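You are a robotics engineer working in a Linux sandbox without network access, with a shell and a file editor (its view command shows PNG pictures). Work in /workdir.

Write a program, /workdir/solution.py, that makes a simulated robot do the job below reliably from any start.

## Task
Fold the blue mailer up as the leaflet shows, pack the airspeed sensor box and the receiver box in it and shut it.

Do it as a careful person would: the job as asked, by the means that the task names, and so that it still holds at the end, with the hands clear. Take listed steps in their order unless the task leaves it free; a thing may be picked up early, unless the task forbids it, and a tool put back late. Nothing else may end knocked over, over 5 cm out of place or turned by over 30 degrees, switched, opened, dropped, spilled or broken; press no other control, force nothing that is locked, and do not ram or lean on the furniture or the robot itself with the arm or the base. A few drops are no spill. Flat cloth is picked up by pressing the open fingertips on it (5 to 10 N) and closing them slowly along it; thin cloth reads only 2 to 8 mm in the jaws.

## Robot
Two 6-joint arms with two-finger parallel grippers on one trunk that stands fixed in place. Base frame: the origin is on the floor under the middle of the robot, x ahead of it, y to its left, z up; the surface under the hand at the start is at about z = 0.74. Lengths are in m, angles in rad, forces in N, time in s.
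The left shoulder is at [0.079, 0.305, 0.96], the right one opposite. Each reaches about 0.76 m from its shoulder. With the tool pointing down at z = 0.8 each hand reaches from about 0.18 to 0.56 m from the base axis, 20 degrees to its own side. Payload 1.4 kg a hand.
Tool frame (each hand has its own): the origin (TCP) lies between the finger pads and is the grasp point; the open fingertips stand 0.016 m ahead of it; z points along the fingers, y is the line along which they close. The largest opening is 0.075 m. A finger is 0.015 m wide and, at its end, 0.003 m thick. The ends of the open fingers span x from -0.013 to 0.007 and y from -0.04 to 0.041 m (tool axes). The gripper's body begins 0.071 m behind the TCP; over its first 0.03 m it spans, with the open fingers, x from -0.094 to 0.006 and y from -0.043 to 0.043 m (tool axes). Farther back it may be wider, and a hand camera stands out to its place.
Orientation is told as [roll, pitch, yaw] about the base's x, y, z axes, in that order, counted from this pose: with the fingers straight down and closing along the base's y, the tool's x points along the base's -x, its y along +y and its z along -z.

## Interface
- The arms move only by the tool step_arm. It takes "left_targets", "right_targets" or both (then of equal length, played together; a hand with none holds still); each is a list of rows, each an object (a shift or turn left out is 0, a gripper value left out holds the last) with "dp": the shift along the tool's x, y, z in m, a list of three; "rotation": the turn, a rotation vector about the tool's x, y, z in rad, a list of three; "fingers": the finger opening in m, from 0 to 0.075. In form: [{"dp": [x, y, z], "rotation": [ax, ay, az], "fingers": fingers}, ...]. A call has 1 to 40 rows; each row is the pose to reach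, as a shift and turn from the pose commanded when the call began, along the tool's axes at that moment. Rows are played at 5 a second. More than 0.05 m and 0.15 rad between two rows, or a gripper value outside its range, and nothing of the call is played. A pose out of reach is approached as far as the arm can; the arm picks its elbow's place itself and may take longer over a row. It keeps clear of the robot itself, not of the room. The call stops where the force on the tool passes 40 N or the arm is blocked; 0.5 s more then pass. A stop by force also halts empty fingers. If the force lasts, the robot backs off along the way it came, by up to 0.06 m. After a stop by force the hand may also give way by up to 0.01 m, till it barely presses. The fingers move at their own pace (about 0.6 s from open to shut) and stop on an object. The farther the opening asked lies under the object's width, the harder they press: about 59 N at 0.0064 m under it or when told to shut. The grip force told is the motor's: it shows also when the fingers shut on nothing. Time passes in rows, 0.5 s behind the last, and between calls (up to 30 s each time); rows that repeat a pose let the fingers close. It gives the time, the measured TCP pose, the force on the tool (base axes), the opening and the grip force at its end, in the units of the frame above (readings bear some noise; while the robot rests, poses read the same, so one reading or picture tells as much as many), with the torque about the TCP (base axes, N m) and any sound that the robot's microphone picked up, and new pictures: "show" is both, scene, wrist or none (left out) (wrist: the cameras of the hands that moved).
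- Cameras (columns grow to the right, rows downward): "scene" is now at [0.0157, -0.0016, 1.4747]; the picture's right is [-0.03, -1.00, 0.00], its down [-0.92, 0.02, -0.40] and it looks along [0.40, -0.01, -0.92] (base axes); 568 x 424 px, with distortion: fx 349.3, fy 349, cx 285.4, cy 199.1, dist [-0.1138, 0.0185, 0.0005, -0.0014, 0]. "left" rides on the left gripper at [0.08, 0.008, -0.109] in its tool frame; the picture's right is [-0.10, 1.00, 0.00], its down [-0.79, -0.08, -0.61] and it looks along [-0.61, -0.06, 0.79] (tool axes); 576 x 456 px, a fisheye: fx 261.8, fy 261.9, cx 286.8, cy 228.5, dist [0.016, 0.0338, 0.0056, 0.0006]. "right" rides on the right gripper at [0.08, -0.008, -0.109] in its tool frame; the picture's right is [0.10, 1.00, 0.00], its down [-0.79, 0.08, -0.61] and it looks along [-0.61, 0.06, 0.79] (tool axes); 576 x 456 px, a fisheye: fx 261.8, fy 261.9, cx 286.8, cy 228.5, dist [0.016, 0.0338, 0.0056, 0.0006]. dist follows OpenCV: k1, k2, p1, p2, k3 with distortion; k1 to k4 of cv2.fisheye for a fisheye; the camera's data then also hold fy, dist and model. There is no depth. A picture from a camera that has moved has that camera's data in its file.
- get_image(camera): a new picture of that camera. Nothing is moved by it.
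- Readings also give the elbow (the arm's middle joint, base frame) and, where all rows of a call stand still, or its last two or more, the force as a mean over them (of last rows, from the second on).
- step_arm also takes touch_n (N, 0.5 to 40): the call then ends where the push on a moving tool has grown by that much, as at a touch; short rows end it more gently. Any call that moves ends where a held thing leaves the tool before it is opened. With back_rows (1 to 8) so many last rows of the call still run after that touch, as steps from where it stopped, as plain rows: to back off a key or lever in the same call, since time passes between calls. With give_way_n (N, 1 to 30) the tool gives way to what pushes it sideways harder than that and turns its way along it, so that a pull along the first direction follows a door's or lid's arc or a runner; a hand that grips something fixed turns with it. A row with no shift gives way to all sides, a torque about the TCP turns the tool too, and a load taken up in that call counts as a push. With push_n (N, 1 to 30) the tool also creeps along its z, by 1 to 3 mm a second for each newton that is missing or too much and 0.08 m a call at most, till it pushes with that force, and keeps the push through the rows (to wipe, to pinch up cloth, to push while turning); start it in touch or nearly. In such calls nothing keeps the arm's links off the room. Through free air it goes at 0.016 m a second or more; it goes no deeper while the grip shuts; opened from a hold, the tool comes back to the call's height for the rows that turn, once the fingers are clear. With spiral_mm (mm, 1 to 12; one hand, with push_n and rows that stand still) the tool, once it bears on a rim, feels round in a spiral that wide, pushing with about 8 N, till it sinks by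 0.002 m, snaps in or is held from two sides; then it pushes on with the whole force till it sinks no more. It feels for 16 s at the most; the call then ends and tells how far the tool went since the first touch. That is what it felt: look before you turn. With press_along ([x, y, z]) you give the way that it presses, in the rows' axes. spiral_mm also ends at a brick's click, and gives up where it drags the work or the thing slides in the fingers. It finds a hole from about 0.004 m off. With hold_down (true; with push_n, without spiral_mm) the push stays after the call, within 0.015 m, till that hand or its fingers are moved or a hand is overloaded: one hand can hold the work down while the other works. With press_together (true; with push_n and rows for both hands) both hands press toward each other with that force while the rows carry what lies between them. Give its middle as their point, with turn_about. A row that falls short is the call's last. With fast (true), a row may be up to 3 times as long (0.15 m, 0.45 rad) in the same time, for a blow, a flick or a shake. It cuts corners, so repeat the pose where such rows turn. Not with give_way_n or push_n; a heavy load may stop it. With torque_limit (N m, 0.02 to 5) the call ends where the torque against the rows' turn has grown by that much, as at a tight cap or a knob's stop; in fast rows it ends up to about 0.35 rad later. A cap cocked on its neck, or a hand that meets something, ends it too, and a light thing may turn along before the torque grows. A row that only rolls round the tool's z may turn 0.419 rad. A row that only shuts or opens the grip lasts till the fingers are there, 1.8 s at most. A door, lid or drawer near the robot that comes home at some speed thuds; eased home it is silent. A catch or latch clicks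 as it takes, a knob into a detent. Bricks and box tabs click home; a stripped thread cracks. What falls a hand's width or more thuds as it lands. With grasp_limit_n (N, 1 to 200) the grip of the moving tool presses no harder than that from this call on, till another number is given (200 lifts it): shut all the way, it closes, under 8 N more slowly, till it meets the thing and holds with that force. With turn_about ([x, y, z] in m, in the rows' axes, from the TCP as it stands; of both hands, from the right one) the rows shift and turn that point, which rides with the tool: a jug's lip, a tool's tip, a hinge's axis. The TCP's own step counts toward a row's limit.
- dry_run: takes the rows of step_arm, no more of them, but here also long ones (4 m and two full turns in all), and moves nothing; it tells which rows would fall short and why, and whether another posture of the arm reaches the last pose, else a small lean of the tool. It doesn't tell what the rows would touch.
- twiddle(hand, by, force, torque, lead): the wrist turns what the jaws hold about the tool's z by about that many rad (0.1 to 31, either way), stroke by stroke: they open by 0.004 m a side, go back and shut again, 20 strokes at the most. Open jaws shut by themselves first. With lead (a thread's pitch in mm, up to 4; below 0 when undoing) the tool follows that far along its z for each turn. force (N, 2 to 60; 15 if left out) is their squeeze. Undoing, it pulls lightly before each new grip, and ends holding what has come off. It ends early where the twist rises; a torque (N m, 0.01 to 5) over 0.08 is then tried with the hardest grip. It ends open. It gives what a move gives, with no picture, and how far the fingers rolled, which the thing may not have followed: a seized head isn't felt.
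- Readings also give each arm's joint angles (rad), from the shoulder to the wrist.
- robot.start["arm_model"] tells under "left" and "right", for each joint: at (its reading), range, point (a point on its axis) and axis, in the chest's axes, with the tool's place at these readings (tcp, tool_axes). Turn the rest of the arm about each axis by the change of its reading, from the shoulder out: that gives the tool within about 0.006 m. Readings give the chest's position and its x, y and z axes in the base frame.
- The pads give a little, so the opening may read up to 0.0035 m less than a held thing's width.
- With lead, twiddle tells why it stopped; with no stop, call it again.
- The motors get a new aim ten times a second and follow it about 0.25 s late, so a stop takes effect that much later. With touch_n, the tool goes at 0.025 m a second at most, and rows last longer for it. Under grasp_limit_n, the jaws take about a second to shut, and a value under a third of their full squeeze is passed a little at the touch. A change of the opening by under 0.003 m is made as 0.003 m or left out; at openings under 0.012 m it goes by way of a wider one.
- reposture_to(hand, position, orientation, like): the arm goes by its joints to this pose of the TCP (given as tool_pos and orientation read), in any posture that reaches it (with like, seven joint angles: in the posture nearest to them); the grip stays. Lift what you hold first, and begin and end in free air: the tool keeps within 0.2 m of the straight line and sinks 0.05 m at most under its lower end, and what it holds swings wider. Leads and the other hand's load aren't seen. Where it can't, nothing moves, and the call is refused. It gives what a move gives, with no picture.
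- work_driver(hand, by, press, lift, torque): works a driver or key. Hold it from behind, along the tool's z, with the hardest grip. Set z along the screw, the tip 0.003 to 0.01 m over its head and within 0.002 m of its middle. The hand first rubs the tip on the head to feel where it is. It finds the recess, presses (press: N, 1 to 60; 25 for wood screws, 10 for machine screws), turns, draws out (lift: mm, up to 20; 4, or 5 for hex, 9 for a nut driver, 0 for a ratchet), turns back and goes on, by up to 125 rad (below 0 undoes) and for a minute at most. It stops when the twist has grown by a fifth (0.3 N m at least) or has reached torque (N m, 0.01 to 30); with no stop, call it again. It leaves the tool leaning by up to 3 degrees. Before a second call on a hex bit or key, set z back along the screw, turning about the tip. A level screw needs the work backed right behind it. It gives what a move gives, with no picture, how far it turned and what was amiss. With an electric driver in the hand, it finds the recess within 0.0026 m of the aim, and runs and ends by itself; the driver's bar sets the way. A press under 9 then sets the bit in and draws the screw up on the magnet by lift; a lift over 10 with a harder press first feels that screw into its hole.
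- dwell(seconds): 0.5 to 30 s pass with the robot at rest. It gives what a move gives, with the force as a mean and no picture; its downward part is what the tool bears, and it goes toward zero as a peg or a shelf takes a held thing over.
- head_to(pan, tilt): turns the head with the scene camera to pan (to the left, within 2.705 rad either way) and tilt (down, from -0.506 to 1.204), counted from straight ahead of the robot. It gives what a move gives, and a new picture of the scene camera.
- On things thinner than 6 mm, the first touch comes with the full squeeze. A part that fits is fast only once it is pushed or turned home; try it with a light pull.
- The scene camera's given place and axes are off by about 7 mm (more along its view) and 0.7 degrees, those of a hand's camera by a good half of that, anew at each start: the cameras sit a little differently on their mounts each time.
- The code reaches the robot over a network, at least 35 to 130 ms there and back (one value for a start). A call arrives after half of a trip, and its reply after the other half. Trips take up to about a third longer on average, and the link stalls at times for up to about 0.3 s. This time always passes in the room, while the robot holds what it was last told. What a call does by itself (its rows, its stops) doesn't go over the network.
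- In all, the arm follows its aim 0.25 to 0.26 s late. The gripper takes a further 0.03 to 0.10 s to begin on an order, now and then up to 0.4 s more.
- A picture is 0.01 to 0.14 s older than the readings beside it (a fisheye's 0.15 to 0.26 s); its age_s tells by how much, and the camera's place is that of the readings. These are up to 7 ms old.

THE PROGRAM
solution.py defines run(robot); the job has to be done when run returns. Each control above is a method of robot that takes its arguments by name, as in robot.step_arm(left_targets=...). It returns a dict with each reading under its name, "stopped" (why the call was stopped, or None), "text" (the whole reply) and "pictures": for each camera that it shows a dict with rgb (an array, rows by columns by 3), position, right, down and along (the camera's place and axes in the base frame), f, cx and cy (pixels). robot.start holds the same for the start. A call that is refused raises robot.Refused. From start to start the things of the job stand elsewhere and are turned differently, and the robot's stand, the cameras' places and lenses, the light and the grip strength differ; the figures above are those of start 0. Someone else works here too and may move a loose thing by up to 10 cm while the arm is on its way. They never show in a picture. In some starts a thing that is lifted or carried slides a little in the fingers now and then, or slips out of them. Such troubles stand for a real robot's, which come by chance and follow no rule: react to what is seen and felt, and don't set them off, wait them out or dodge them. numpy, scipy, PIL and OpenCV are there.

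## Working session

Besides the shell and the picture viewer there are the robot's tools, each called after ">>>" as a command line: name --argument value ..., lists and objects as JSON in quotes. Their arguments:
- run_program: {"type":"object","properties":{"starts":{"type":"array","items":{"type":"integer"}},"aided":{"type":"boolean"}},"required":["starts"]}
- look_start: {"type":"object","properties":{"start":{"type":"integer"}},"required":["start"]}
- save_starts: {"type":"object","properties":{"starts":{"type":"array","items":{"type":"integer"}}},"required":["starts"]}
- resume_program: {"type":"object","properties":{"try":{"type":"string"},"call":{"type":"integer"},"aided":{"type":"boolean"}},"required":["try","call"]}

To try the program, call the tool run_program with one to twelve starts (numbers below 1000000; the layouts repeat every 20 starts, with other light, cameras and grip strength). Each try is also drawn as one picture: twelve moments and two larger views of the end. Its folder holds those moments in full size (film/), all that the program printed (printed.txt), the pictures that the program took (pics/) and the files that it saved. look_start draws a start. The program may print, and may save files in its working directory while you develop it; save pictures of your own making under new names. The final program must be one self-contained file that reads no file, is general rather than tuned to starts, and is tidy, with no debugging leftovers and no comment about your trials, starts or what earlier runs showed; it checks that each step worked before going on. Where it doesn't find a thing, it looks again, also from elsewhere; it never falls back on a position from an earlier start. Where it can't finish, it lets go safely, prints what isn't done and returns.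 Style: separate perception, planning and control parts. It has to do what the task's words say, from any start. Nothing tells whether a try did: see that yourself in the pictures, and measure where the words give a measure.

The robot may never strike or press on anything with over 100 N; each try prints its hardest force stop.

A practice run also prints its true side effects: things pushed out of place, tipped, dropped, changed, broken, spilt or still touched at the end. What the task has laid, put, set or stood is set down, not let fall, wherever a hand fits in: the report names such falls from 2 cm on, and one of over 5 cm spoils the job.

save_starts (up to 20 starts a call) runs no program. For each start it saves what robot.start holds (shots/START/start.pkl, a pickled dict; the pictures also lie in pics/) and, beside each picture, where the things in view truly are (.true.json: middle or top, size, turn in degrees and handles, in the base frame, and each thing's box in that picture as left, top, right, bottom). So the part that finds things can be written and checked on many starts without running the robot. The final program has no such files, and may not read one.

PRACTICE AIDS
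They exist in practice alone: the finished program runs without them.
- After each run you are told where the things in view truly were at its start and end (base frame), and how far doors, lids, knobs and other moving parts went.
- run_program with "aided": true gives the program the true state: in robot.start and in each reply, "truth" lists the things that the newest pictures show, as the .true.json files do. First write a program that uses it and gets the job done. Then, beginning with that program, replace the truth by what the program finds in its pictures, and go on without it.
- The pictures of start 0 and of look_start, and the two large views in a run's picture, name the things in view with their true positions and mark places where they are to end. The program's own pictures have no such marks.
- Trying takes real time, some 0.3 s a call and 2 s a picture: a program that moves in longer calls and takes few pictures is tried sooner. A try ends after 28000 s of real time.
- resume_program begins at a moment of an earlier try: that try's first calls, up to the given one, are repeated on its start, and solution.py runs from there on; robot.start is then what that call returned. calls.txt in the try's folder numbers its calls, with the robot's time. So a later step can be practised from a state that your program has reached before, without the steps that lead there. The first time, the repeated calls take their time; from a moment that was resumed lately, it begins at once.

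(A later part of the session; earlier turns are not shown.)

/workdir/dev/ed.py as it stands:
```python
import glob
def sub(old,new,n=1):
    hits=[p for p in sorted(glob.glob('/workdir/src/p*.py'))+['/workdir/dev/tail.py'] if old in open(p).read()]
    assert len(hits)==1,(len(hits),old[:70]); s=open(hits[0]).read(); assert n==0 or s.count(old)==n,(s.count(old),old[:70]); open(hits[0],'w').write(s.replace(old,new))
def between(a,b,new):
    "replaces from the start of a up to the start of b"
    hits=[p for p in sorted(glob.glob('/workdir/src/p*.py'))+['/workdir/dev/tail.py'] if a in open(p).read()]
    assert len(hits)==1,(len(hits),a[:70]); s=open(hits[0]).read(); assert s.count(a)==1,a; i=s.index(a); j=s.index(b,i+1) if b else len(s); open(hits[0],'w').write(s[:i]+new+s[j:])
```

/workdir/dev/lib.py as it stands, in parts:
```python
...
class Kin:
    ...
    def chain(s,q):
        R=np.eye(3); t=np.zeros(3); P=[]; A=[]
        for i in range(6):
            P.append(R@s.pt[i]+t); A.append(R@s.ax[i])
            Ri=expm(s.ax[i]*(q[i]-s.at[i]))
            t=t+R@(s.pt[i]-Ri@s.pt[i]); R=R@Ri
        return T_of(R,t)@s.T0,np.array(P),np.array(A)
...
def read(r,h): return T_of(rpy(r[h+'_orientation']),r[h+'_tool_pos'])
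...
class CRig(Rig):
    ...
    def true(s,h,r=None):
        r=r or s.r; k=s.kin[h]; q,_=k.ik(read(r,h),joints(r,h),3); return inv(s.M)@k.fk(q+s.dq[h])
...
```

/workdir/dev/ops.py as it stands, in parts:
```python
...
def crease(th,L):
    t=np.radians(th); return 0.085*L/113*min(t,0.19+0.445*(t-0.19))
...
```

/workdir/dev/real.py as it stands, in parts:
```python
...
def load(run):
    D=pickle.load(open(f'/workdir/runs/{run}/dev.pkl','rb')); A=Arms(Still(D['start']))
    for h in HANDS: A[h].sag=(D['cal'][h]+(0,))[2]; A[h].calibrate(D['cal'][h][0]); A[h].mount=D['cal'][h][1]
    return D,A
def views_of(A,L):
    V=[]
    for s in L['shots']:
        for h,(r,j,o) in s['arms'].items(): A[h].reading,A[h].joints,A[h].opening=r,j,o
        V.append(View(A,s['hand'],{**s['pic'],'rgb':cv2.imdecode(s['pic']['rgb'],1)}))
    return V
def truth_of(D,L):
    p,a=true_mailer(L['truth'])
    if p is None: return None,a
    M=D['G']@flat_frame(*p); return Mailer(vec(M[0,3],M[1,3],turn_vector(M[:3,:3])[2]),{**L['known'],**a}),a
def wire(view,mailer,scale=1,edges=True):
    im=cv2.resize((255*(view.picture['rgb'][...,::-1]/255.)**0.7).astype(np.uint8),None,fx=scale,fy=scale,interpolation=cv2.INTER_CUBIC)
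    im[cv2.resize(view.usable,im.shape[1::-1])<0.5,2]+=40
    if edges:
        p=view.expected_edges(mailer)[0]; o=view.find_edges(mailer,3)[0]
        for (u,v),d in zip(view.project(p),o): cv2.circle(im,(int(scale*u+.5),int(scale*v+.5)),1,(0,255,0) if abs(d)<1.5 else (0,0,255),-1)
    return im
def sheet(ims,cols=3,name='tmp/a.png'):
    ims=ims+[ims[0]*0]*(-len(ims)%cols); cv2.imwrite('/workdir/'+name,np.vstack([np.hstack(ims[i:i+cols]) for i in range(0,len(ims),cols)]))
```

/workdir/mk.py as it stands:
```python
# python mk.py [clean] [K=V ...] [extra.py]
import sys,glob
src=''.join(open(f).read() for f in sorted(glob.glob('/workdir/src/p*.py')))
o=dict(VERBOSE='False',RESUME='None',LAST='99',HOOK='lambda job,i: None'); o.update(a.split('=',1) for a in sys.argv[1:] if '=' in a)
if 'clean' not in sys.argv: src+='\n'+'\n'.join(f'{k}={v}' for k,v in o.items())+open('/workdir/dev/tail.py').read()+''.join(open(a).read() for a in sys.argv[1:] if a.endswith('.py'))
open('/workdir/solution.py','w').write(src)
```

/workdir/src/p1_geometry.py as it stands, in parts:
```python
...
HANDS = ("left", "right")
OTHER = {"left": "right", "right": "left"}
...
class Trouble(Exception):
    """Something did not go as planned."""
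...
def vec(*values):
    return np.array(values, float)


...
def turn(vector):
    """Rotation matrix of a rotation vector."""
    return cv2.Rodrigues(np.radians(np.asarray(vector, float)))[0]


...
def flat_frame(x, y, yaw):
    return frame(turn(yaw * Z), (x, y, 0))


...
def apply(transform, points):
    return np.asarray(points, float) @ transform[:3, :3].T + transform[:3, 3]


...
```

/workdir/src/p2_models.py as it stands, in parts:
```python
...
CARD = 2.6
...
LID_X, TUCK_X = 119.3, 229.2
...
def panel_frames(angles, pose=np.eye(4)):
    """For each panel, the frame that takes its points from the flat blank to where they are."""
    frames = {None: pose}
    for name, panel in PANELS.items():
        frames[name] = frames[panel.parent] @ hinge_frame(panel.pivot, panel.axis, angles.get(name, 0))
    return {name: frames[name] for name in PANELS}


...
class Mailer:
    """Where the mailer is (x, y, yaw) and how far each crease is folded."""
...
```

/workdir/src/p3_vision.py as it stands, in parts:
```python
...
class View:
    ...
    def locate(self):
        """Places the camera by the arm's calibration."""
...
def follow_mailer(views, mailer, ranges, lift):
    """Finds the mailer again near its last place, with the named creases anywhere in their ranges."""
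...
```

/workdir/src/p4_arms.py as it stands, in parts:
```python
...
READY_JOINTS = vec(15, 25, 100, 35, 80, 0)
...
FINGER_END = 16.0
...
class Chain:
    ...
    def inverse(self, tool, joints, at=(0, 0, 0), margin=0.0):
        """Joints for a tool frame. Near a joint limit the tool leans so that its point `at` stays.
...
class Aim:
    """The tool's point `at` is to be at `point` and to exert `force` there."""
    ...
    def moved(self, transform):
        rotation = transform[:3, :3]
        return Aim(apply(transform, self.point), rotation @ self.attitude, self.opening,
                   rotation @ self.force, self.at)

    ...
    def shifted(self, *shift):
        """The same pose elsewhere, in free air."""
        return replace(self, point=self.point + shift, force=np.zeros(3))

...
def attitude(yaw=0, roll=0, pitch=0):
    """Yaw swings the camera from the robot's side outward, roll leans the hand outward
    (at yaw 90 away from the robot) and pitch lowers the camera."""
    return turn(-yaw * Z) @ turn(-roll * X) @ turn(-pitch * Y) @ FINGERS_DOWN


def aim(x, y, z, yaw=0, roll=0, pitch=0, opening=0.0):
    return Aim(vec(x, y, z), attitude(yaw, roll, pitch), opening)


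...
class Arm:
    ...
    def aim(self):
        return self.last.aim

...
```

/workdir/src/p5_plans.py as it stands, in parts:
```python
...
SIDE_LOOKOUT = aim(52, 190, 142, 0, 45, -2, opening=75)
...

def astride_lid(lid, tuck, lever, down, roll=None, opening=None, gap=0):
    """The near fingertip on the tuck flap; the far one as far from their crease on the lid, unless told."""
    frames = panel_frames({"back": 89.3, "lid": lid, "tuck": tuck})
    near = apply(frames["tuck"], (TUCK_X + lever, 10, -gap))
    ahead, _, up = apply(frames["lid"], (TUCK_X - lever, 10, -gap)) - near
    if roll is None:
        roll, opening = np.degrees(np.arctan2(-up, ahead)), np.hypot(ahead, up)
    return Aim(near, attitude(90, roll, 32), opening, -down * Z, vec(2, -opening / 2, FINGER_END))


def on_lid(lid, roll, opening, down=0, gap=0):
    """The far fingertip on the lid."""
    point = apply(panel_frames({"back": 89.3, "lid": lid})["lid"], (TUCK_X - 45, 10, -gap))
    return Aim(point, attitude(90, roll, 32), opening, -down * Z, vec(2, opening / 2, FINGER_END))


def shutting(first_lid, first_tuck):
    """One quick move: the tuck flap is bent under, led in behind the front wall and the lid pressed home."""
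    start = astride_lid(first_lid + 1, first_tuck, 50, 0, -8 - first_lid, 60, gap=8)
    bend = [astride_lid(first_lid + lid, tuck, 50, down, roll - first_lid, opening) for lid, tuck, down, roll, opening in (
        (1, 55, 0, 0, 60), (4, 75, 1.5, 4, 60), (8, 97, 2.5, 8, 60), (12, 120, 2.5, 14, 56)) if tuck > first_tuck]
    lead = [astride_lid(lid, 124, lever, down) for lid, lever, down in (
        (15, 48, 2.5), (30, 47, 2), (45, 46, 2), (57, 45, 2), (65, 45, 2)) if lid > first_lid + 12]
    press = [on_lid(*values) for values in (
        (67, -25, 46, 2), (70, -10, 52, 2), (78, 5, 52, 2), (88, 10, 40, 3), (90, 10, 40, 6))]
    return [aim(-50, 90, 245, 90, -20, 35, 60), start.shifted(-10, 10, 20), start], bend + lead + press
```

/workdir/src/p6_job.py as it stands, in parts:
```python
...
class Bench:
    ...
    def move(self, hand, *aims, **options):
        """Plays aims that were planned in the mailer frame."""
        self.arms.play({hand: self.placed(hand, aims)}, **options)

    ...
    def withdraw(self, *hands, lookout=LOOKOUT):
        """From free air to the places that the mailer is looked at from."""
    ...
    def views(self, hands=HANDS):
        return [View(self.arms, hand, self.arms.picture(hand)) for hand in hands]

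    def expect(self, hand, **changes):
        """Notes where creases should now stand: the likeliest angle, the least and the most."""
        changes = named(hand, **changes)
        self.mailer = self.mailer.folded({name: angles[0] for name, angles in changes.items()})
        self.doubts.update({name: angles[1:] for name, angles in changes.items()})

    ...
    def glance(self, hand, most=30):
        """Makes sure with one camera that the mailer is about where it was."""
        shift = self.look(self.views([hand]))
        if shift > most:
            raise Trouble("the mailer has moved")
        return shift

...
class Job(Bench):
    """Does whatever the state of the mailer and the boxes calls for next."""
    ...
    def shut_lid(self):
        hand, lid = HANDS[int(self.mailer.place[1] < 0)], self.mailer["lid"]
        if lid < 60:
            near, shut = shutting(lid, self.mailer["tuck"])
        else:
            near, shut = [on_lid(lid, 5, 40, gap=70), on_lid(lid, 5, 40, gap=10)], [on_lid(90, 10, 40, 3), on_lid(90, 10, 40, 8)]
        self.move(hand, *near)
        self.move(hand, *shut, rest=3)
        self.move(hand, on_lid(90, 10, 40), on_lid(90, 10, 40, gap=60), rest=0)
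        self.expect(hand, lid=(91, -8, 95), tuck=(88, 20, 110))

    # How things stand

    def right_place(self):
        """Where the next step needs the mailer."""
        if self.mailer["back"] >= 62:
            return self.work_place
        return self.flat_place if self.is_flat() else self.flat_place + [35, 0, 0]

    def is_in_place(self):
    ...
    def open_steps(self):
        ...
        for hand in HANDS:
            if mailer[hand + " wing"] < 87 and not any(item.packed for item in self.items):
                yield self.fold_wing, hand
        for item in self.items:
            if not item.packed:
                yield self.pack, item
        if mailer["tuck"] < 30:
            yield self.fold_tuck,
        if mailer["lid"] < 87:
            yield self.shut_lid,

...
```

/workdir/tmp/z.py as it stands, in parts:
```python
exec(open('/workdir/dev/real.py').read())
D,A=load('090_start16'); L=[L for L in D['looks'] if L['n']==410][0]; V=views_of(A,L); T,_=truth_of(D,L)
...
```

View /workdir/tmp/a.png

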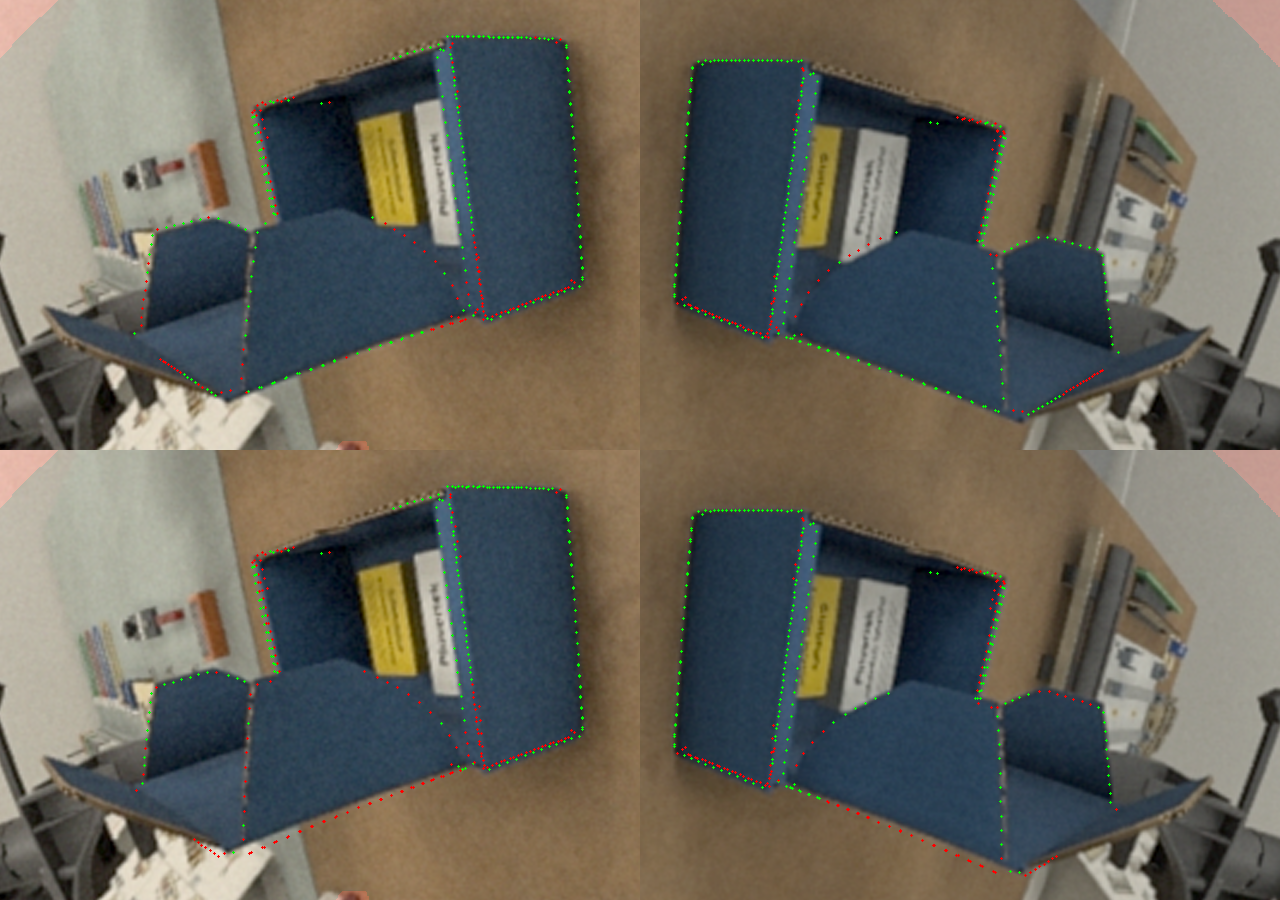

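```bash
cd /workdir && python - <<'EOF'
import sys; sys.path.insert(0,'/workdir/dev')
from ed import *
between('def astride_lid(',None,'''def astride_lid(lid, tuck, lever, down, roll=None, opening=None, gap=0):
    """The near fingertip on the tuck flap; the far one as far from their crease on the lid, unless told."""
    frames = panel_frames({"back": 89, "lid": lid, "tuck": tuck})
    near = apply(frames["tuck"], (TUCK_X + lever, 10, -gap))
    ahead, _, up = apply(frames["lid"], (TUCK_X - lever, 10, -gap)) - near
    if roll is None:
        roll, opening = np.degrees(np.arctan2(-up, ahead)), np.hypot(ahead, up) - 2
    return Aim(near, attitude(90, roll, 32), opening, -down * Z, vec(2, -opening / 2, FINGER_END))


def on_lid(lid, roll, opening, down=0, gap=0):
    """The far fingertip on the lid."""
    point = apply(panel_frames({"back": 89, "lid": lid})["lid"], (TUCK_X - 38, 10, -gap))
    return Aim(point, attitude(90, roll, 32), opening, -down * Z, vec(2, opening / 2, FINGER_END))


def shutting(first_lid, first_tuck):
    """One quick move: the tuck flap is bent under, led in behind the front wall and the lid pressed home.

    The flap is bent till it lies on the wings. The fingers keep closing, since the fold creeps out of them.
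    """
    start = astride_lid(first_lid, first_tuck, 47, 0, -8 - first_lid, 60, gap=10)
    bend = [astride_lid(first_lid + lid, tuck, lever, down, roll - first_lid, opening) for lid, tuck, lever, down, roll, opening in (
        (1, 55, 47, 0, 0, 60), (4, 75, 47, 1.5, 4, 60), (8, 97, 46, 2.5, 8, 60), (12, 116, 45, 2.5, 14, 54)) if tuck > first_tuck]
    lead = [astride_lid(lid, 116, lever, down) for lid, lever, down in (
        (15, 43, 2.5), (30, 40, 2), (45, 37, 2), (57, 34, 2), (67, 32, 2)) if lid > first_lid + 12]
    press = [on_lid(*values) for values in (
        (70, -25, 40, 2), (73, -10, 46, 2), (80, 5, 46, 2), (88, 10, 36, 3), (90, 10, 36, 6))]
    return [aim(-50, 90, 245, 90, -20, 35, 60), start.shifted(-10, 10, 20), start], bend + lead + press
''')
sub('''        self.move(hand, *shut, rest=3)
        self.move(hand, on_lid(90, 10, 40), on_lid(90, 10, 40, gap=60), rest=0)''','''        self.move(hand, *shut, rest=3, grasp_limit_n=8)
        self.move(hand, on_lid(90, 10, 36), on_lid(90, 10, 36, gap=60), rest=0, grasp_limit_n=200)''')
sub('if mailer["lid"] < 87:','if mailer["lid"] < 84:')
EOF
cat > tmp/x.py <<'EOF'

def shut_lid(self):
    hand, lid = HANDS[int(self.mailer.place[1] < 0)], self.mailer["lid"]
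    self.withdraw(OTHER[hand], lookout=SIDE_LOOKOUT)
    self.mailer=replace(self.mailer,place=self.mailer.place+[DX,0,0])
    near, shut = shutting(lid+DL, self.mailer["tuck"]+DT)
    self.move(hand, *near)
    self.move(hand, *shut[:-6], rest=0, grasp_limit_n=8)
    self.move(hand, *shut[-6:], rest=3)
    self.move(hand, on_lid(90, 10, 36), on_lid(90, 10, 36, gap=60), rest=0, grasp_limit_n=200)
    raise Trouble("x")
Job.shut_lid=shut_lid
Job.attempt=lambda s,step,*a: step(*a)
EOF
python mk.py "RESUME=('090_start16',410)" DX=0 DL=0 DT=0 tmp/x.py
```

```text
(no output)
```

>>> resume_program --try "090_start16" --call 410 --aided true

```text
start 16: the program ran to its end; ended at 901 s after 5 calls; force stops 0; side effects: spares lid is still touched; picture: runs/096_start16/film.png
truly, at the start (base frame, m): blue mailer middle [0.33, 0.063, 0.741], turned -112.0 degrees; airspeed sensor box middle [0.54, 0.311, 0.749], turned 151.0 degrees; blue mailer inside top [0.334, 0.061, 0.743], turned -112.0 degrees; receiver box middle [0.476, -0.178, 0.749], turned 22.0 degrees; clamp bar middle [0.387, -0.465, 0.746], turned -90.0 degrees; blue mailer left front ear middle [0.293, 0.202, 0.741], turned to -0.0 degrees (shut 90.0, open 0.0); blue mailer left wall top middle [0.39, 0.211, 0.741], turned to 0.0 degrees (shut 90.0, open 0.0); peg strip middle [0.387, -0.615, 0.749], turned -90.0 degrees; blue mailer left outer wall middle [0.377, 0.179, 0.741], turned to -0.0 degrees (shut 90.0, open 0.0); blue mailer left inner wall middle [0.403, 0.243, 0.741], turned to 0.0 degrees (shut 90.0, open 0.0); battery pack middle [0.407, -0.315, 0.75], turned -86.0 degrees; blue mailer front wall middle [0.249, 0.096, 0.741], turned to 0.0 degrees (shut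 90.0, open 0.0); blue mailer left back ear middle [0.454, 0.137, 0.741], turned to 0.0 degrees (shut 90.0, open 0.0); autopilot middle [0.512, -0.315, 0.748], turned -180.0 degrees; blue mailer back wall middle [0.412, 0.03, 0.741], turned to -0.0 degrees (shut 90.0, open 0.0); trailing edge strip middle [0.417, 0.462, 0.76], turned 0.0 degrees
truly, at the end (base frame, m): blue mailer middle [0.44, 0.064, 0.741], turned -91.0 degrees; airspeed sensor box middle [0.439, 0.096, 0.752], turned -180.0 degrees; blue mailer inside top [0.444, 0.064, 0.743], turned -91.0 degrees; receiver box middle [0.435, 0.034, 0.752], turned 0.0 degrees; blue mailer tuck flap middle [0.376, 0.064, 0.864], turned to 36.7 degrees (shut 90.0, open 0.0); blue mailer lid middle [0.449, 0.064, 0.835], turned to 54.9 degrees (shut 90.0, open 0.0); blue mailer left lid wing middle [0.437, 0.143, 0.816], turned to 95.9 degrees (shut 90.0, open 0.0); blue mailer front wall middle [0.383, 0.064, 0.773], turned to 90.1 degrees (shut 90.0, open 0.0); blue mailer left wall top middle [0.441, 0.154, 0.805], turned to 79.5 degrees (shut 90.0, open 0.0); blue mailer right lid wing middle [0.435, -0.015, 0.816], turned to 98.7 degrees (shut 90.0, open 0.0); blue mailer left front ear middle [0.409, 0.154, 0.772], turned to 89.5 degrees (shut 90.0, open 0.0); blue mailer left inner wall middle [0.44, 0.15, 0.775], turned to 99.8 degrees (shut 90.0, open 0.0); blue mailer right wall top middle [0.439, -0.027, 0.805], turned to 80.6 degrees (shut 90.0, open 0.0); blue mailer left outer wall middle [0.441, 0.157, 0.773], turned to 89.7 degrees (shut 90.0, open 0.0); blue mailer back wall middle [0.495, 0.063, 0.773], turned to 91.2 degrees (shut 90.0, open 0.0); blue mailer right inner wall middle [0.439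, -0.023, 0.775], turned to 98.7 degrees (shut 90.0, open 0.0)
truly, parts that move: blue mailer left front ear turns from 90 (shut) to 0 (open) degrees: -0 at the start, -0 to 89.5 on the way, 89.5 at the end; blue mailer left wall top turns from 90 (shut) to 0 (open) degrees: 0 at the start, 0 to 79.5 on the way, 79.5 at the end; blue mailer left outer wall turns from 90 (shut) to 0 (open) degrees: -0 at the start, -0 to 89.7 on the way, 89.7 at the end; blue mailer left inner wall turns from 90 (shut) to 0 (open) degrees: 0 at the start, 0 to 99.8 on the way, 99.8 at the end; blue mailer front wall turns from 90 (shut) to 0 (open) degrees: 0 at the start, 0 to 90.1 on the way, 90.1 at the end; blue mailer left back ear turns from 90 (shut) to 0 (open) degrees: 0 at the start, 0 to 0 on the way, 0 at the end; blue mailer back wall turns from 90 (shut) to 0 (open) degrees: -0 at the start, -0 to 91.2 on the way, 91.2 at the end; blue mailer right wall top turns from 90 (shut) to 0 (open) degrees: 80.6 at the start, 80.6 to 80.6 on the way, 80.6 at the end
shut_lid @410 
FAILED 415 Trouble('x')
```

```bash
cd /workdir && python dev/tr.py 096_start16 | cut -c1-200
```

```text
-- shut_lid
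411 t889 r[476 -125 142] m[-0 0 -0] w75 | (421 64 1.1)  rW=99 lP=80 lW=96 rP=81 lO=90 rO=90 lI=100 rI=99 L=1 T=39 F=90 B=90
412 t893 l[445 75 215] m[1 3 1] w59 |   B=91
413 t896 l[380 73 92] m[-7 2 -5] f[0 0 -2] w36 | (439 65 -1.0)  T=63 L=70
414 t899 l[405 74 67] m[-2 2 4] f[0 0 -6] F[0 -1 -8] w35 |   T=37 L=87
415 t901 l[407 74 127] m[3 -0 1] w35 |   L=55
```

```bash
cd /workdir && cat > tmp/x.py <<'EOF'

def shut_lid(self):
    hand, lid = HANDS[int(self.mailer.place[1] < 0)], self.mailer["lid"]
    self.withdraw(OTHER[hand], lookout=SIDE_LOOKOUT)
    self.mailer=replace(self.mailer,place=self.mailer.place+[DX,0,0])
    near, shut = shutting(lid+DL, self.mailer["tuck"]+DT)
    self.move(hand, *near)
    for a,b in zip([0]+CUTS,CUTS+[99]):
        self.move(hand, *shut[a:b], rest=0 if b<99 else 3, grasp_limit_n=8); self.views()
    self.move(hand, on_lid(90, 10, 36), on_lid(90, 10, 36, gap=60), rest=0, grasp_limit_n=200)
    raise Trouble("x")
Job.shut_lid=shut_lid
Job.attempt=lambda s,step,*a: step(*a)
EOF
python mk.py "RESUME=('090_start16',410)" DX=0 DL=0 DT=0 CUTS=[4,-7,-6,-5] tmp/x.py
```

```text
(no output)
```

>>> resume_program --try "090_start16" --call 410 --aided true

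```text
start 16: the program ran to its end; ended at 904 s after 18 calls; force stops 0; side effects: spares lid is still touched; picture: runs/097_start16/film.png
truly, at the start (base frame, m): blue mailer middle [0.33, 0.063, 0.741], turned -112.0 degrees; airspeed sensor box middle [0.54, 0.311, 0.749], turned 151.0 degrees; blue mailer inside top [0.334, 0.061, 0.743], turned -112.0 degrees; receiver box middle [0.476, -0.178, 0.749], turned 22.0 degrees; clamp bar middle [0.387, -0.465, 0.746], turned -90.0 degrees; blue mailer left front ear middle [0.293, 0.202, 0.741], turned to -0.0 degrees (shut 90.0, open 0.0); blue mailer left wall top middle [0.39, 0.211, 0.741], turned to 0.0 degrees (shut 90.0, open 0.0); peg strip middle [0.387, -0.615, 0.749], turned -90.0 degrees; blue mailer left outer wall middle [0.377, 0.179, 0.741], turned to -0.0 degrees (shut 90.0, open 0.0); blue mailer left inner wall middle [0.403, 0.243, 0.741], turned to 0.0 degrees (shut 90.0, open 0.0); battery pack middle [0.407, -0.315, 0.75], turned -86.0 degrees; blue mailer front wall middle [0.249, 0.096, 0.741], turned to 0.0 degrees (shut 90.0, open 0.0); blue mailer left back ear middle [0.454, 0.137, 0.741], turned to 0.0 degrees (shut 90.0, open 0.0); autopilot middle [0.512, -0.315, 0.748], turned -180.0 degrees; blue mailer back wall middle [0.412, 0.03, 0.741], turned to -0.0 degrees (shut 90.0, open 0.0); trailing edge strip middle [0.417, 0.462, 0.76], turned 0.0 degrees
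truly, at the end (base frame, m): blue mailer middle [0.441, 0.063, 0.741], turned -91.0 degrees; blue mailer tuck flap middle [0.377, 0.065, 0.862], turned to 40.0 degrees (shut 90.0, open 0.0); blue mailer lid middle [0.45, 0.063, 0.835], turned to 55.3 degrees (shut 90.0, open 0.0); blue mailer left lid wing middle [0.439, 0.143, 0.816], turned to 95.9 degrees (shut 90.0, open 0.0); blue mailer front wall middle [0.385, 0.064, 0.773], turned to 90.3 degrees (shut 90.0, open 0.0); blue mailer left wall top middle [0.443, 0.153, 0.805], turned to 79.5 degrees (shut 90.0, open 0.0); blue mailer right lid wing middle [0.436, -0.015, 0.816], turned to 98.7 degrees (shut 90.0, open 0.0); blue mailer left front ear middle [0.412, 0.154, 0.772], turned to 89.5 degrees (shut 90.0, open 0.0); blue mailer left inner wall middle [0.443, 0.15, 0.775], turned to 99.8 degrees (shut 90.0, open 0.0); blue mailer right wall top middle [0.439, -0.027, 0.805], turned to 80.6 degrees (shut 90.0, open 0.0); blue mailer left outer wall middle [0.443, 0.157, 0.773], turned to 89.7 degrees (shut 90.0, open 0.0); blue mailer back wall middle [0.497, 0.062, 0.773], turned to 91.2 degrees (shut 90.0, open 0.0); blue mailer right inner wall middle [0.439, -0.023, 0.775], turned to 98.7 degrees (shut 90.0, open 0.0); blue mailer right outer wall middle [0.439, -0.03, 0.773], turned to 89.6 degrees (shut 90.0, open 0.0); autopilot middle [0.512, -0.315, 0.748], turned -180.0 degrees; battery pack middle [0.407, -0.315, 0.75], turned -86.0 degrees
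truly, parts that move: blue mailer left front ear turns from 90 (shut) to 0 (open) degrees: -0 at the start, -0 to 89.5 on the way, 89.5 at the end; blue mailer left wall top turns from 90 (shut) to 0 (open) degrees: 0 at the start, 0 to 79.5 on the way, 79.5 at the end; blue mailer left outer wall turns from 90 (shut) to 0 (open) degrees: -0 at the start, -0 to 89.7 on the way, 89.7 at the end; blue mailer left inner wall turns from 90 (shut) to 0 (open) degrees: 0 at the start, 0 to 99.8 on the way, 99.8 at the end; blue mailer front wall turns from 90 (shut) to 0 (open) degrees: 0 at the start, 0 to 90.3 on the way, 90.3 at the end; blue mailer left back ear turns from 90 (shut) to 0 (open) degrees: 0 at the start, 0 to 0 on the way, 0 at the end; blue mailer back wall turns from 90 (shut) to 0 (open) degrees: -0 at the start, -0 to 91.2 on the way, 91.2 at the end; blue mailer right wall top turns from 90 (shut) to 0 (open) degrees: 80.6 at the start, 80.6 to 80.6 on the way, 80.6 at the end
shut_lid @410 
FAILED 428 Trouble('x')
```

```bash
cd /workdir && python dev/tr.py 097_start16 | cut -c1-200; cat > tmp/sh.py <<'EOF'
# python tmp/sh.py run : crops of both cameras for every look of the shut
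exec(open('/workdir/dev/real.py').read())
D,A=load(sys.argv[1]); R=[[],[]]
for L in D['looks'][:6]:
    V=views_of(A,L)
    for r,v in zip(R,V):
        im=wire(v,None,1,False); im=im[0:270,160:400] if v.arm.hand==(sys.argv+['left'])[2] else im[0:270,240:480] if v.arm.hand=='right' else im[0:270,96:336]
        im=im.copy(); cv2.putText(im,str(L['n']),(5,20),0,.6,(0,255,255)); r.append(im)
sheet(R[0]+R[1],len(R[0]))
EOF
python tmp/sh.py 097_start16
```

```text
-- shut_lid
411 t889 r[476 -125 142] m[0 0 0] w75 | (421 64 1.1)  rW=99 lP=80 lW=96 rP=81 lO=90 rO=90 lI=100 rI=99 L=1 T=39 F=90 B=90
412 t892 l[445 75 215] m[-1 2 -0] w59 |   B=91
413 t895 l[413 74 141] m[-11 -0 8] f[0 0 -2] F[1 -0 -5] w53 |   T=98 L=26
416 t896 l[387 73 109] m[-7 1 -2] f[0 0 -2] w38 | (438 65 -1.1)  T=74 L=59 lFE=90
419 t898 l[380 73 92] m[-7 1 -5] f[0 0 -2] w34 | (439 65 -1.2)  T=66 L=70
422 t899 l[377 73 77] m[-5 2 -6] f[0 0 -2] w34 | (441 65 -1.6)  T=63 L=77
425 t902 l[405 74 67] m[-2 2 4] f[0 0 -6] F[0 -1 -8] w37 |   T=40 L=86
428 t904 l[407 74 127] m[2 0 1] w37 |   L=55
```

View /workdir/tmp/a.png

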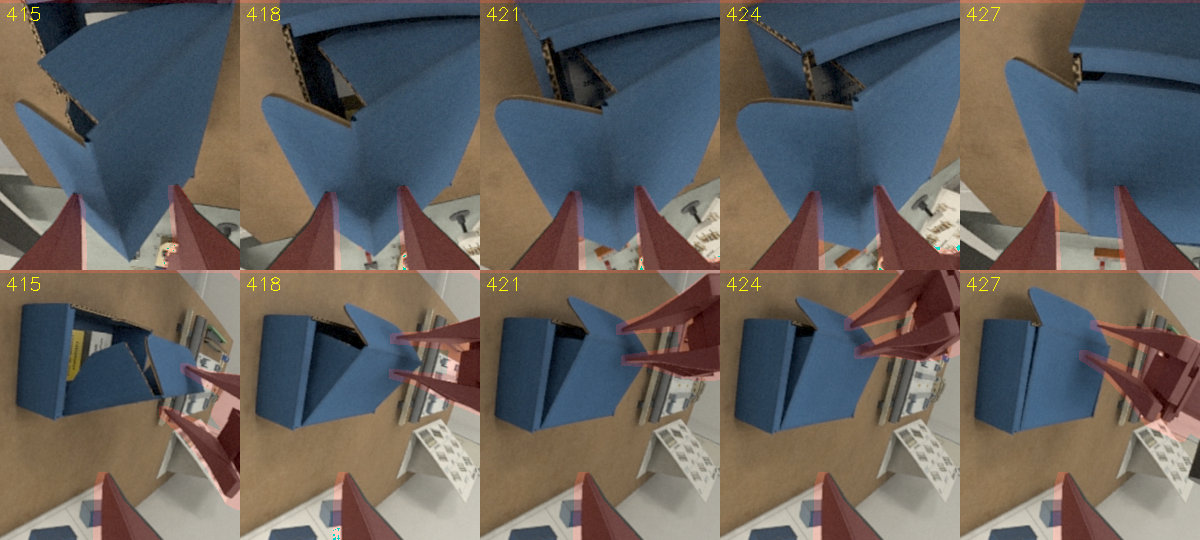

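```bash
cd /workdir && cat > tmp/z.py <<'EOF'
exec(open('/workdir/dev/real.py').read())
ims=[]
for run,n in (('094_start16',414),('095_start16',414)):
  D,A=load(run); L=[L for L in D['looks'] if L['n']==n][0]; V=views_of(A,L); T,_=truth_of(D,L)
  for W in (V[:1],V[1:],V):
    for v in V: v.play=np.zeros(6); v.locate()
    m,sh=follow_mailer(W,Mailer(*L['prior']),{'lid':(-15,20),'tuck':(10,80)},.2)
    tip=lambda m: apply(m.frames['tuck'],(288,0,1.3))
    print(len(W),W[0].arm.hand,m.place-T.place,'L %.1f/%.1f T %.1f/%.1f B %.1f'%(m['lid'],T['lid'],m['tuck'],T['tuck'],T['back']),tip(m)-tip(T),sh, W[0].play)
    if W is not V and run[:3]=='094': ims.append(wire(W[0],m,2)[0:560,250:950])
sheet(ims,2)
EOF
python tmp/z.py
```

```text
1 left [ 2.  -4.2  0.2] L 3.1/0.6 T 42.7/44.3 B 90.8 [ 1.8 -3.7  0.1] 0.7448979591836735 [-0.  -0.1 -0.1 -0.1  0.1 -0.1]
1 right [ 0.1  0.8 -0.3] L 2.7/0.6 T 42.3/44.3 B 90.8 [0.9 1.  0.9] 0.7632311977715878 [-0.  0.  0.  0.  0.  0.]
2 left [ 0.4 -0.9 -0. ] L 3.1/0.6 T 41.3/44.3 B 90.8 [ 1.  -0.5  1.2] 0.708029197080292 [-0.  -0.   0.   0.2  0.1 -0.2]
1 left [ 1.9 -4.5  0.1] L 3.1/0.6 T 43.4/45.0 B 90.8 [ 1.7 -4.   0.1] 0.7079207920792079 [-0.  -0.1 -0.1 -0.1  0.1 -0.1]
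1 right [ 0.   1.  -0.3] L 2.7/0.6 T 42.3/45.0 B 90.8 [1.3 1.2 1.4] 0.7624309392265194 [-0.  0.  0.  0.  0.  0.]
2 left [ 0.3 -0.8 -0.1] L 3.1/0.6 T 41.5/45.0 B 90.8 [ 1.2 -0.4  1.6] 0.7051509769094139 [-0.  -0.   0.   0.2  0.2 -0.2]
```

View /workdir/tmp/a.png

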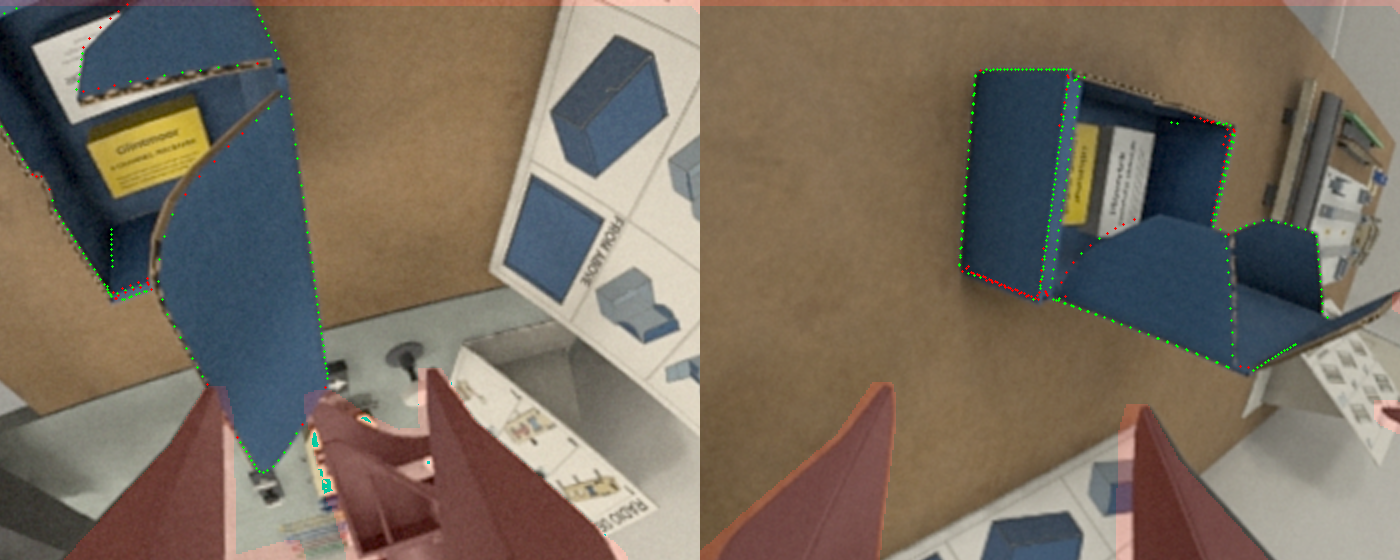

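```bash
cd /workdir && python - <<'EOF'
import sys; sys.path.insert(0,'/workdir/dev')
from ed import *
between('def shutting(',None,'''def over_tuck(lid, tuck, gap):
    return astride_lid(lid, tuck, 52, 0, -6 - lid / 2, 64, gap)


def shutting(first_lid, first_tuck):
    """Aims that bend the tuck flap till it lies on the wings, lead it in behind the front wall and press the lid home.

    The lid is let lean forward as the flap is bent, lest the finger slide towards the crease.
    """
    bend = [astride_lid(max(lid, first_lid + lid / 4), tuck, lever, down, roll, opening) for lid, tuck, lever, down, roll, opening in (
        (7, 55, 52, 0.5, -3, 64), (13, 75, 52, 1.5, 0, 64), (19, 97, 51, 2.2, 2, 64), (23, 116, 50, 2.5, 6, 62)) if tuck > first_tuck]
    lead = [astride_lid(lid, 116, lever, down) for lid, lever, down in (
        (max(26, first_lid + 8), 47, 2.5), (45, 44, 2), (57, 42, 1.5), (66, 41, 1.5)) if lid > first_lid + 7]
    press = [on_lid(*values) for values in (
        (68, -25, 46, 2), (71, -10, 52, 2), (79, 5, 52, 2), (88, 10, 40, 3), (90, 10, 40, 6))]
    return [over_tuck(first_lid, first_tuck, 3), *bend], lead, press
''')
sub('(TUCK_X - 38, 10, -gap)','(TUCK_X - 43, 10, -gap)')
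between('    def shut_lid(self):','    # How things stand','''    def shut_lid(self):
        hand = HANDS[int(self.mailer.place[1] < 0)]
        self.move(hand, aim(-50, 90, 245, 90, -20, 35, 64), over_tuck(self.mailer["lid"], self.mailer["tuck"], 24), rest=3)
        self.expect(hand, **{name: (self.mailer[name], self.mailer[name] - 15, self.mailer[name] + 15) for name in ("lid", "tuck")})
        self.glance(hand)
        bend, lead, press = shutting(self.mailer["lid"], self.mailer["tuck"])
        self.move(hand, *bend, stride=10, rest=0)
        self.move(hand, *lead, *press, rest=3, grasp_limit_n=8)
        self.move(hand, on_lid(90, 10, 40), on_lid(90, 10, 40, gap=60), rest=0, grasp_limit_n=200)
        self.expect(hand, lid=(91, -8, 95), tuck=(88, 20, 110))

''')
EOF
cat > tmp/x.py <<'EOF'

def shut_lid(self):
    hand = HANDS[int(self.mailer.place[1] < 0)]
    self.withdraw(OTHER[hand], lookout=SIDE_LOOKOUT)
    self.move(hand, aim(-50, 90, 245, 90, -20, 35, 64), over_tuck(self.mailer["lid"], self.mailer["tuck"], 24), rest=3)
    self.expect(hand, **{name: (self.mailer[name], self.mailer[name] - 15, self.mailer[name] + 15) for name in ("lid", "tuck")})
    self.glance(hand)
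    self.mailer=replace(self.mailer,place=self.mailer.place+[DX,0,0]); print('est',self.mailer.place,self.mailer['lid'],self.mailer['tuck'])
    bend, lead, press = shutting(self.mailer["lid"], self.mailer["tuck"])
    self.move(hand, *bend, stride=10, rest=0); self.views()
    self.move(hand, *lead[:-1], rest=0, grasp_limit_n=8); self.views()
    self.move(hand, lead[-1], *press, rest=3, grasp_limit_n=8); self.views()
    self.move(hand, on_lid(90, 10, 40), on_lid(90, 10, 40, gap=60), rest=0, grasp_limit_n=200)
    raise Trouble("x")
Job.shut_lid=shut_lid
Job.attempt=lambda s,step,*a: step(*a)
EOF
python mk.py "RESUME=('090_start16',410)" DX=0 tmp/x.py
```

```text
(no output)
```

>>> resume_program --try "090_start16" --call 410 --aided true

```text
start 16: the program ran to its end; ended at 904 s after 13 calls; force stops 0; side effects: spares lid is still touched; picture: runs/098_start16/film.png
truly, at the start (base frame, m): blue mailer middle [0.33, 0.063, 0.741], turned -112.0 degrees; airspeed sensor box middle [0.54, 0.311, 0.749], turned 151.0 degrees; blue mailer inside top [0.334, 0.061, 0.743], turned -112.0 degrees; receiver box middle [0.476, -0.178, 0.749], turned 22.0 degrees; clamp bar middle [0.387, -0.465, 0.746], turned -90.0 degrees; blue mailer left front ear middle [0.293, 0.202, 0.741], turned to -0.0 degrees (shut 90.0, open 0.0); blue mailer left wall top middle [0.39, 0.211, 0.741], turned to 0.0 degrees (shut 90.0, open 0.0); peg strip middle [0.387, -0.615, 0.749], turned -90.0 degrees; blue mailer left outer wall middle [0.377, 0.179, 0.741], turned to -0.0 degrees (shut 90.0, open 0.0); blue mailer left inner wall middle [0.403, 0.243, 0.741], turned to 0.0 degrees (shut 90.0, open 0.0); battery pack middle [0.407, -0.315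, 0.75], turned -86.0 degrees; blue mailer front wall middle [0.249, 0.096, 0.741], turned to 0.0 degrees (shut 90.0, open 0.0); blue mailer left back ear middle [0.454, 0.137, 0.741], turned to 0.0 degrees (shut 90.0, open 0.0); autopilot middle [0.512, -0.315, 0.748], turned -180.0 degrees; blue mailer back wall middle [0.412, 0.03, 0.741], turned to -0.0 degrees (shut 90.0, open 0.0); trailing edge strip middle [0.417, 0.462, 0.76], turned 0.0 degrees
truly, at the end (base frame, m): blue mailer middle [0.446, 0.062, 0.741], turned -90.0 degrees; airspeed sensor box middle [0.445, 0.093, 0.752], turned -179.0 degrees; blue mailer tuck flap middle [0.383, 0.061, 0.868], turned to 32.4 degrees (shut 90.0, open 0.0); blue mailer lid middle [0.456, 0.062, 0.836], turned to 54.0 degrees (shut 90.0, open 0.0); blue mailer left lid wing middle [0.442, 0.141, 0.817], turned to 95.9 degrees (shut 90.0, open 0.0); blue mailer front wall middle [0.389, 0.061, 0.773], turned to 89.9 degrees (shut 90.0, open 0.0); blue mailer left wall top middle [0.445, 0.152, 0.805], turned to 79.5 degrees (shut 90.0, open 0.0); blue mailer right lid wing middle [0.443, -0.017, 0.817], turned to 98.8 degrees (shut 90.0, open 0.0); blue mailer left front ear middle [0.414, 0.151, 0.772], turned to 89.5 degrees (shut 90.0, open 0.0); blue mailer left inner wall middle [0.445, 0.148, 0.775], turned to 99.8 degrees (shut 90.0, open 0.0); blue mailer right wall top middle [0.447, -0.029, 0.805], turned to 80.6 degrees (shut 90.0, open 0.0); blue mailer left outer wall middle [0.445, 0.155, 0.773], turned to 89.7 degrees (shut 90.0, open 0.0); blue mailer back wall middle [0.502, 0.062, 0.773], turned to 91.2 degrees (shut 90.0, open 0.0); blue mailer right inner wall middle [0.447, -0.025, 0.775],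 turned to 98.7 degrees (shut 90.0, open 0.0); blue mailer right outer wall middle [0.447, -0.032, 0.773], turned to 89.6 degrees (shut 90.0, open 0.0); autopilot middle [0.512, -0.315, 0.748], turned -180.0 degrees
truly, parts that move: blue mailer left front ear turns from 90 (shut) to 0 (open) degrees: -0 at the start, -0 to 89.5 on the way, 89.5 at the end; blue mailer left wall top turns from 90 (shut) to 0 (open) degrees: 0 at the start, 0 to 79.5 on the way, 79.5 at the end; blue mailer left outer wall turns from 90 (shut) to 0 (open) degrees: -0 at the start, -0 to 89.7 on the way, 89.7 at the end; blue mailer left inner wall turns from 90 (shut) to 0 (open) degrees: 0 at the start, 0 to 99.8 on the way, 99.8 at the end; blue mailer front wall turns from 90 (shut) to 0 (open) degrees: 0 at the start, 0 to 89.9 on the way, 89.9 at the end; blue mailer left back ear turns from 90 (shut) to 0 (open) degrees: 0 at the start, 0 to 0 on the way, 0 at the end; blue mailer back wall turns from 90 (shut) to 0 (open) degrees: -0 at the start, -0 to 91.2 on the way, 91.2 at the end; blue mailer right wall top turns from 90 (shut) to 0 (open) degrees: 80.6 at the start, 80.6 to 80.6 on the way, 80.6 at the end
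  look 413  TRUE T=39 EST T=52
est [419.7  62.6   0.1] 0.9428511283372528 52.1897854934256
shut_lid @410 (420 63 0) L=1 T=39
FAILED 423 Trouble('x')
```

```bash
cd /workdir && python dev/tr.py 098_start16 | cut -c1-200; python tmp/sh.py 098_start16
```

```text
-- shut_lid
411 t889 r[476 -125 142] m[-0 0 -0] w75 | (421 64 1.1)  rW=99 lP=80 rP=81 lW=96 lO=90 rO=90 lI=100 rI=99 L=1 T=39 F=90 B=90
412 t893 l[451 75 228] m[1 2 2] w65 |   B=91
414 t897 l[402 73 130] m[-10 1 0] f[0 0 -2] w62 | (443 63 -0.4)  T=73 L=43
417 t899 l[379 72 84] m[-6 1 -4] f[0 0 -2] w44 | (447 63 -0.4)  T=54 L=73 lFE=90
420 t903 l[410 73 67] m[-2 2 4] f[0 0 -6] F[1 -1 -8] w40 | (446 63 0.3)  T=32 L=87
423 t904 l[411 73 127] m[3 -1 3] w41 |   L=54
```

View /workdir/tmp/a.png

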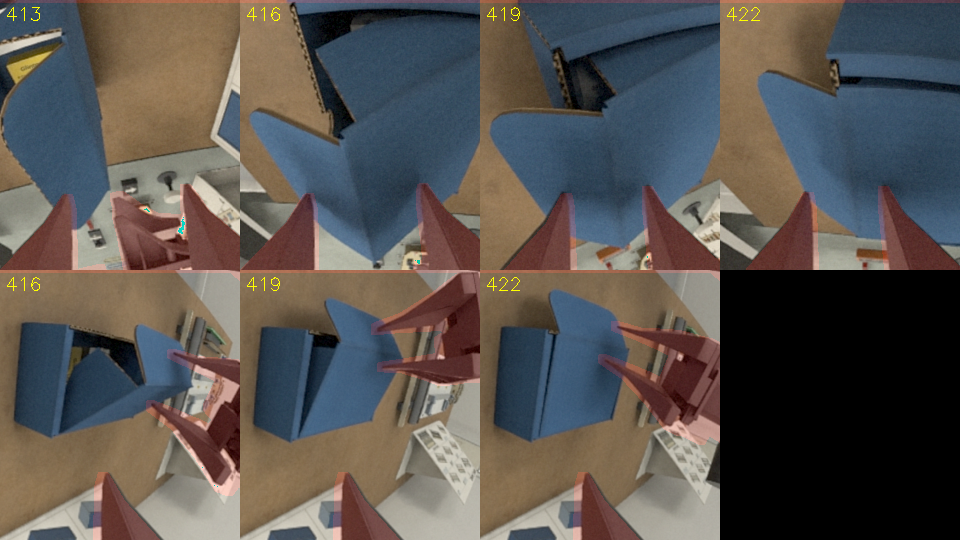

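```bash
cd /workdir && cat > tmp/ik.py <<'EOF'
exec(open('/workdir/dev/real.py').read())
D,A=load('090_start16'); arm=A['left']; print(arm.chain.low,arm.chain.high)
def ot(tuck,lid,p,r=42,y=48):
    placed = panel_frames({"back": 89, "lid": lid, "tuck": tuck})["tuck"]
    return Aim(apply(placed, (TUCK_X + r, y, CARD / 2)), placed[:3, :3] @ turn(90 * Y) @ attitude(90, 0, p),0, 0*Z, (FINGER_END - 8) * Z)
for p in (52,60,70):
  for y0 in (0,66):
    j=READY_JOINTS; s=''
    for L,T in ((0,0),(2,45),(2,82),(2,100),(2,116),(10,116),(36,58),(55,40)):
        g=ot(T,L,p).moved(flat_frame(415,y0,0)); j,m,l=arm.chain.inverse(g.tool,j,g.at,6); s+=f' | {L},{T}: {m:.0f}/{l:.0f} {j[3:].round().astype(int)}'
    print(p,y0,s)
EOF
python tmp/ik.py; python dev/tr.py 090_start16 394 403 | cut -c1-200; python - <<'EOF'
import json,glob
for s in (16,):
    for f in glob.glob(f'/workdir/shots/{s}/pics/*.true.json')[:1]:
        T=json.load(open(f)); T=T if isinstance(T,list) else T.get('things',T)
        print([t['name'] for t in T if 'mailer' not in t['name']])
EOF
```

```text
[-148.  -88.    2.  -88.    2. -118.] [173. 118. 175.  88. 178. 118.]
52 0  | 0,0: 0/0 [ 48  42 -62] | 2,45: 0/0 [-21  61 -69] | 2,82: 0/4 [-82  71 -88] | 2,100: 0/17 [ -82   68 -103] | 2,116: 1/29 [ -82   62 -112] | 10,116: 1/37 [ -82   64 -112] | 36,58: 0/17 [-82  80 -94] | 55,40: 0/23 [-82  86 -93]
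52 66  | 0,0: 0/0 [ 57  40 -74] | 2,45: 0/0 [-15  51 -77] | 2,82: 0/4 [-82  57 -91] | 2,100: 0/18 [ -82   51 -107] | 2,116: 1/30 [ -82   46 -112] | 10,116: 1/39 [ -82   47 -112] | 36,58: 1/21 [ -82   36 -108] | 55,40: 1/29 [ -82   25 -112]
60 0  | 0,0: 0/0 [ 38  34 -60] | 2,45: 0/0 [-27  50 -70] | 2,82: 0/4 [-82  58 -89] | 2,100: 0/15 [ -82   53 -107] | 2,116: 0/26 [ -82   50 -112] | 10,116: 1/35 [ -82   51 -112] | 36,58: 0/16 [ -82   63 -100] | 55,40: 0/21 [ -82   65 -101]
60 66  | 0,0: 0/0 [ 53  31 -75] | 2,45: 0/0 [-19  40 -78] | 2,82: 0/4 [-82  44 -92] | 2,100: 0/15 [ -82   37 -111] | 2,116: 1/28 [ -82   35 -112] | 10,116: 1/36 [ -82   35 -112] | 36,58: 0/16 [ -82   36 -109] | 55,40: 1/23 [ -82   25 -112]
70 0  | 0,0: 0/0 [ 23  25 -54] | 2,45: 0/0 [-36  37 -69] | 2,82: 0/3 [-82  42 -90] | 2,100: 0/11 [ -82   38 -110] | 2,116: 0/23 [ -82   35 -112] | 10,116: 1/31 [ -82   35 -112] | 36,58: 0/13 [ -82   43 -105] | 55,40: 0/18 [ -82   42 -110]
70 66  | 0,0: 0/0 [ 47  21 -76] | 2,45: 0/0 [-24  26 -80] | 2,82: 0/2 [-82  28 -94] | 2,100: 0/10 [ -82   24 -112] | 2,116: 0/24 [ -82   21 -112] | 10,116: 1/34 [ -82   19 -112] | 36,58: 0/11 [ -82   26 -112] | 55,40: 0/16 [ -82   25 -112]
-- pack yellow
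394 t851 l[343 228 140] m[-0 0 -1] w75 r[355 -102 140] m[-2 -0 -0] w75 |   
-- fold_tuck
397 t855 l[480 116 216] m[1 -1 1] w40 |   
398 t857 l[480 116 216] m[0 -1 1] w2 g57 |   T=-0
399 t860 l[416 114 173] m[-3 -6 10] f[0 0 -4] w2 g57 | (424 69 -2.5) tilt4 T=69 L=13
401 t873 l[434 115 199] m[-0 -1 1] f[0 0 -1] w2 g57 | (421 64 1.2)  T=48 L=3 F=91
402 t875 l[434 115 199] m[0 -1 2] w40 |   T=39 L=1
403 t876 l[398 169 225] m[-1 1 -0] w40 |   
['airspeed sensor box', 'receiver box', 'clamp bar', 'peg strip', 'battery pack', 'autopilot', 'trailing edge strip']
```

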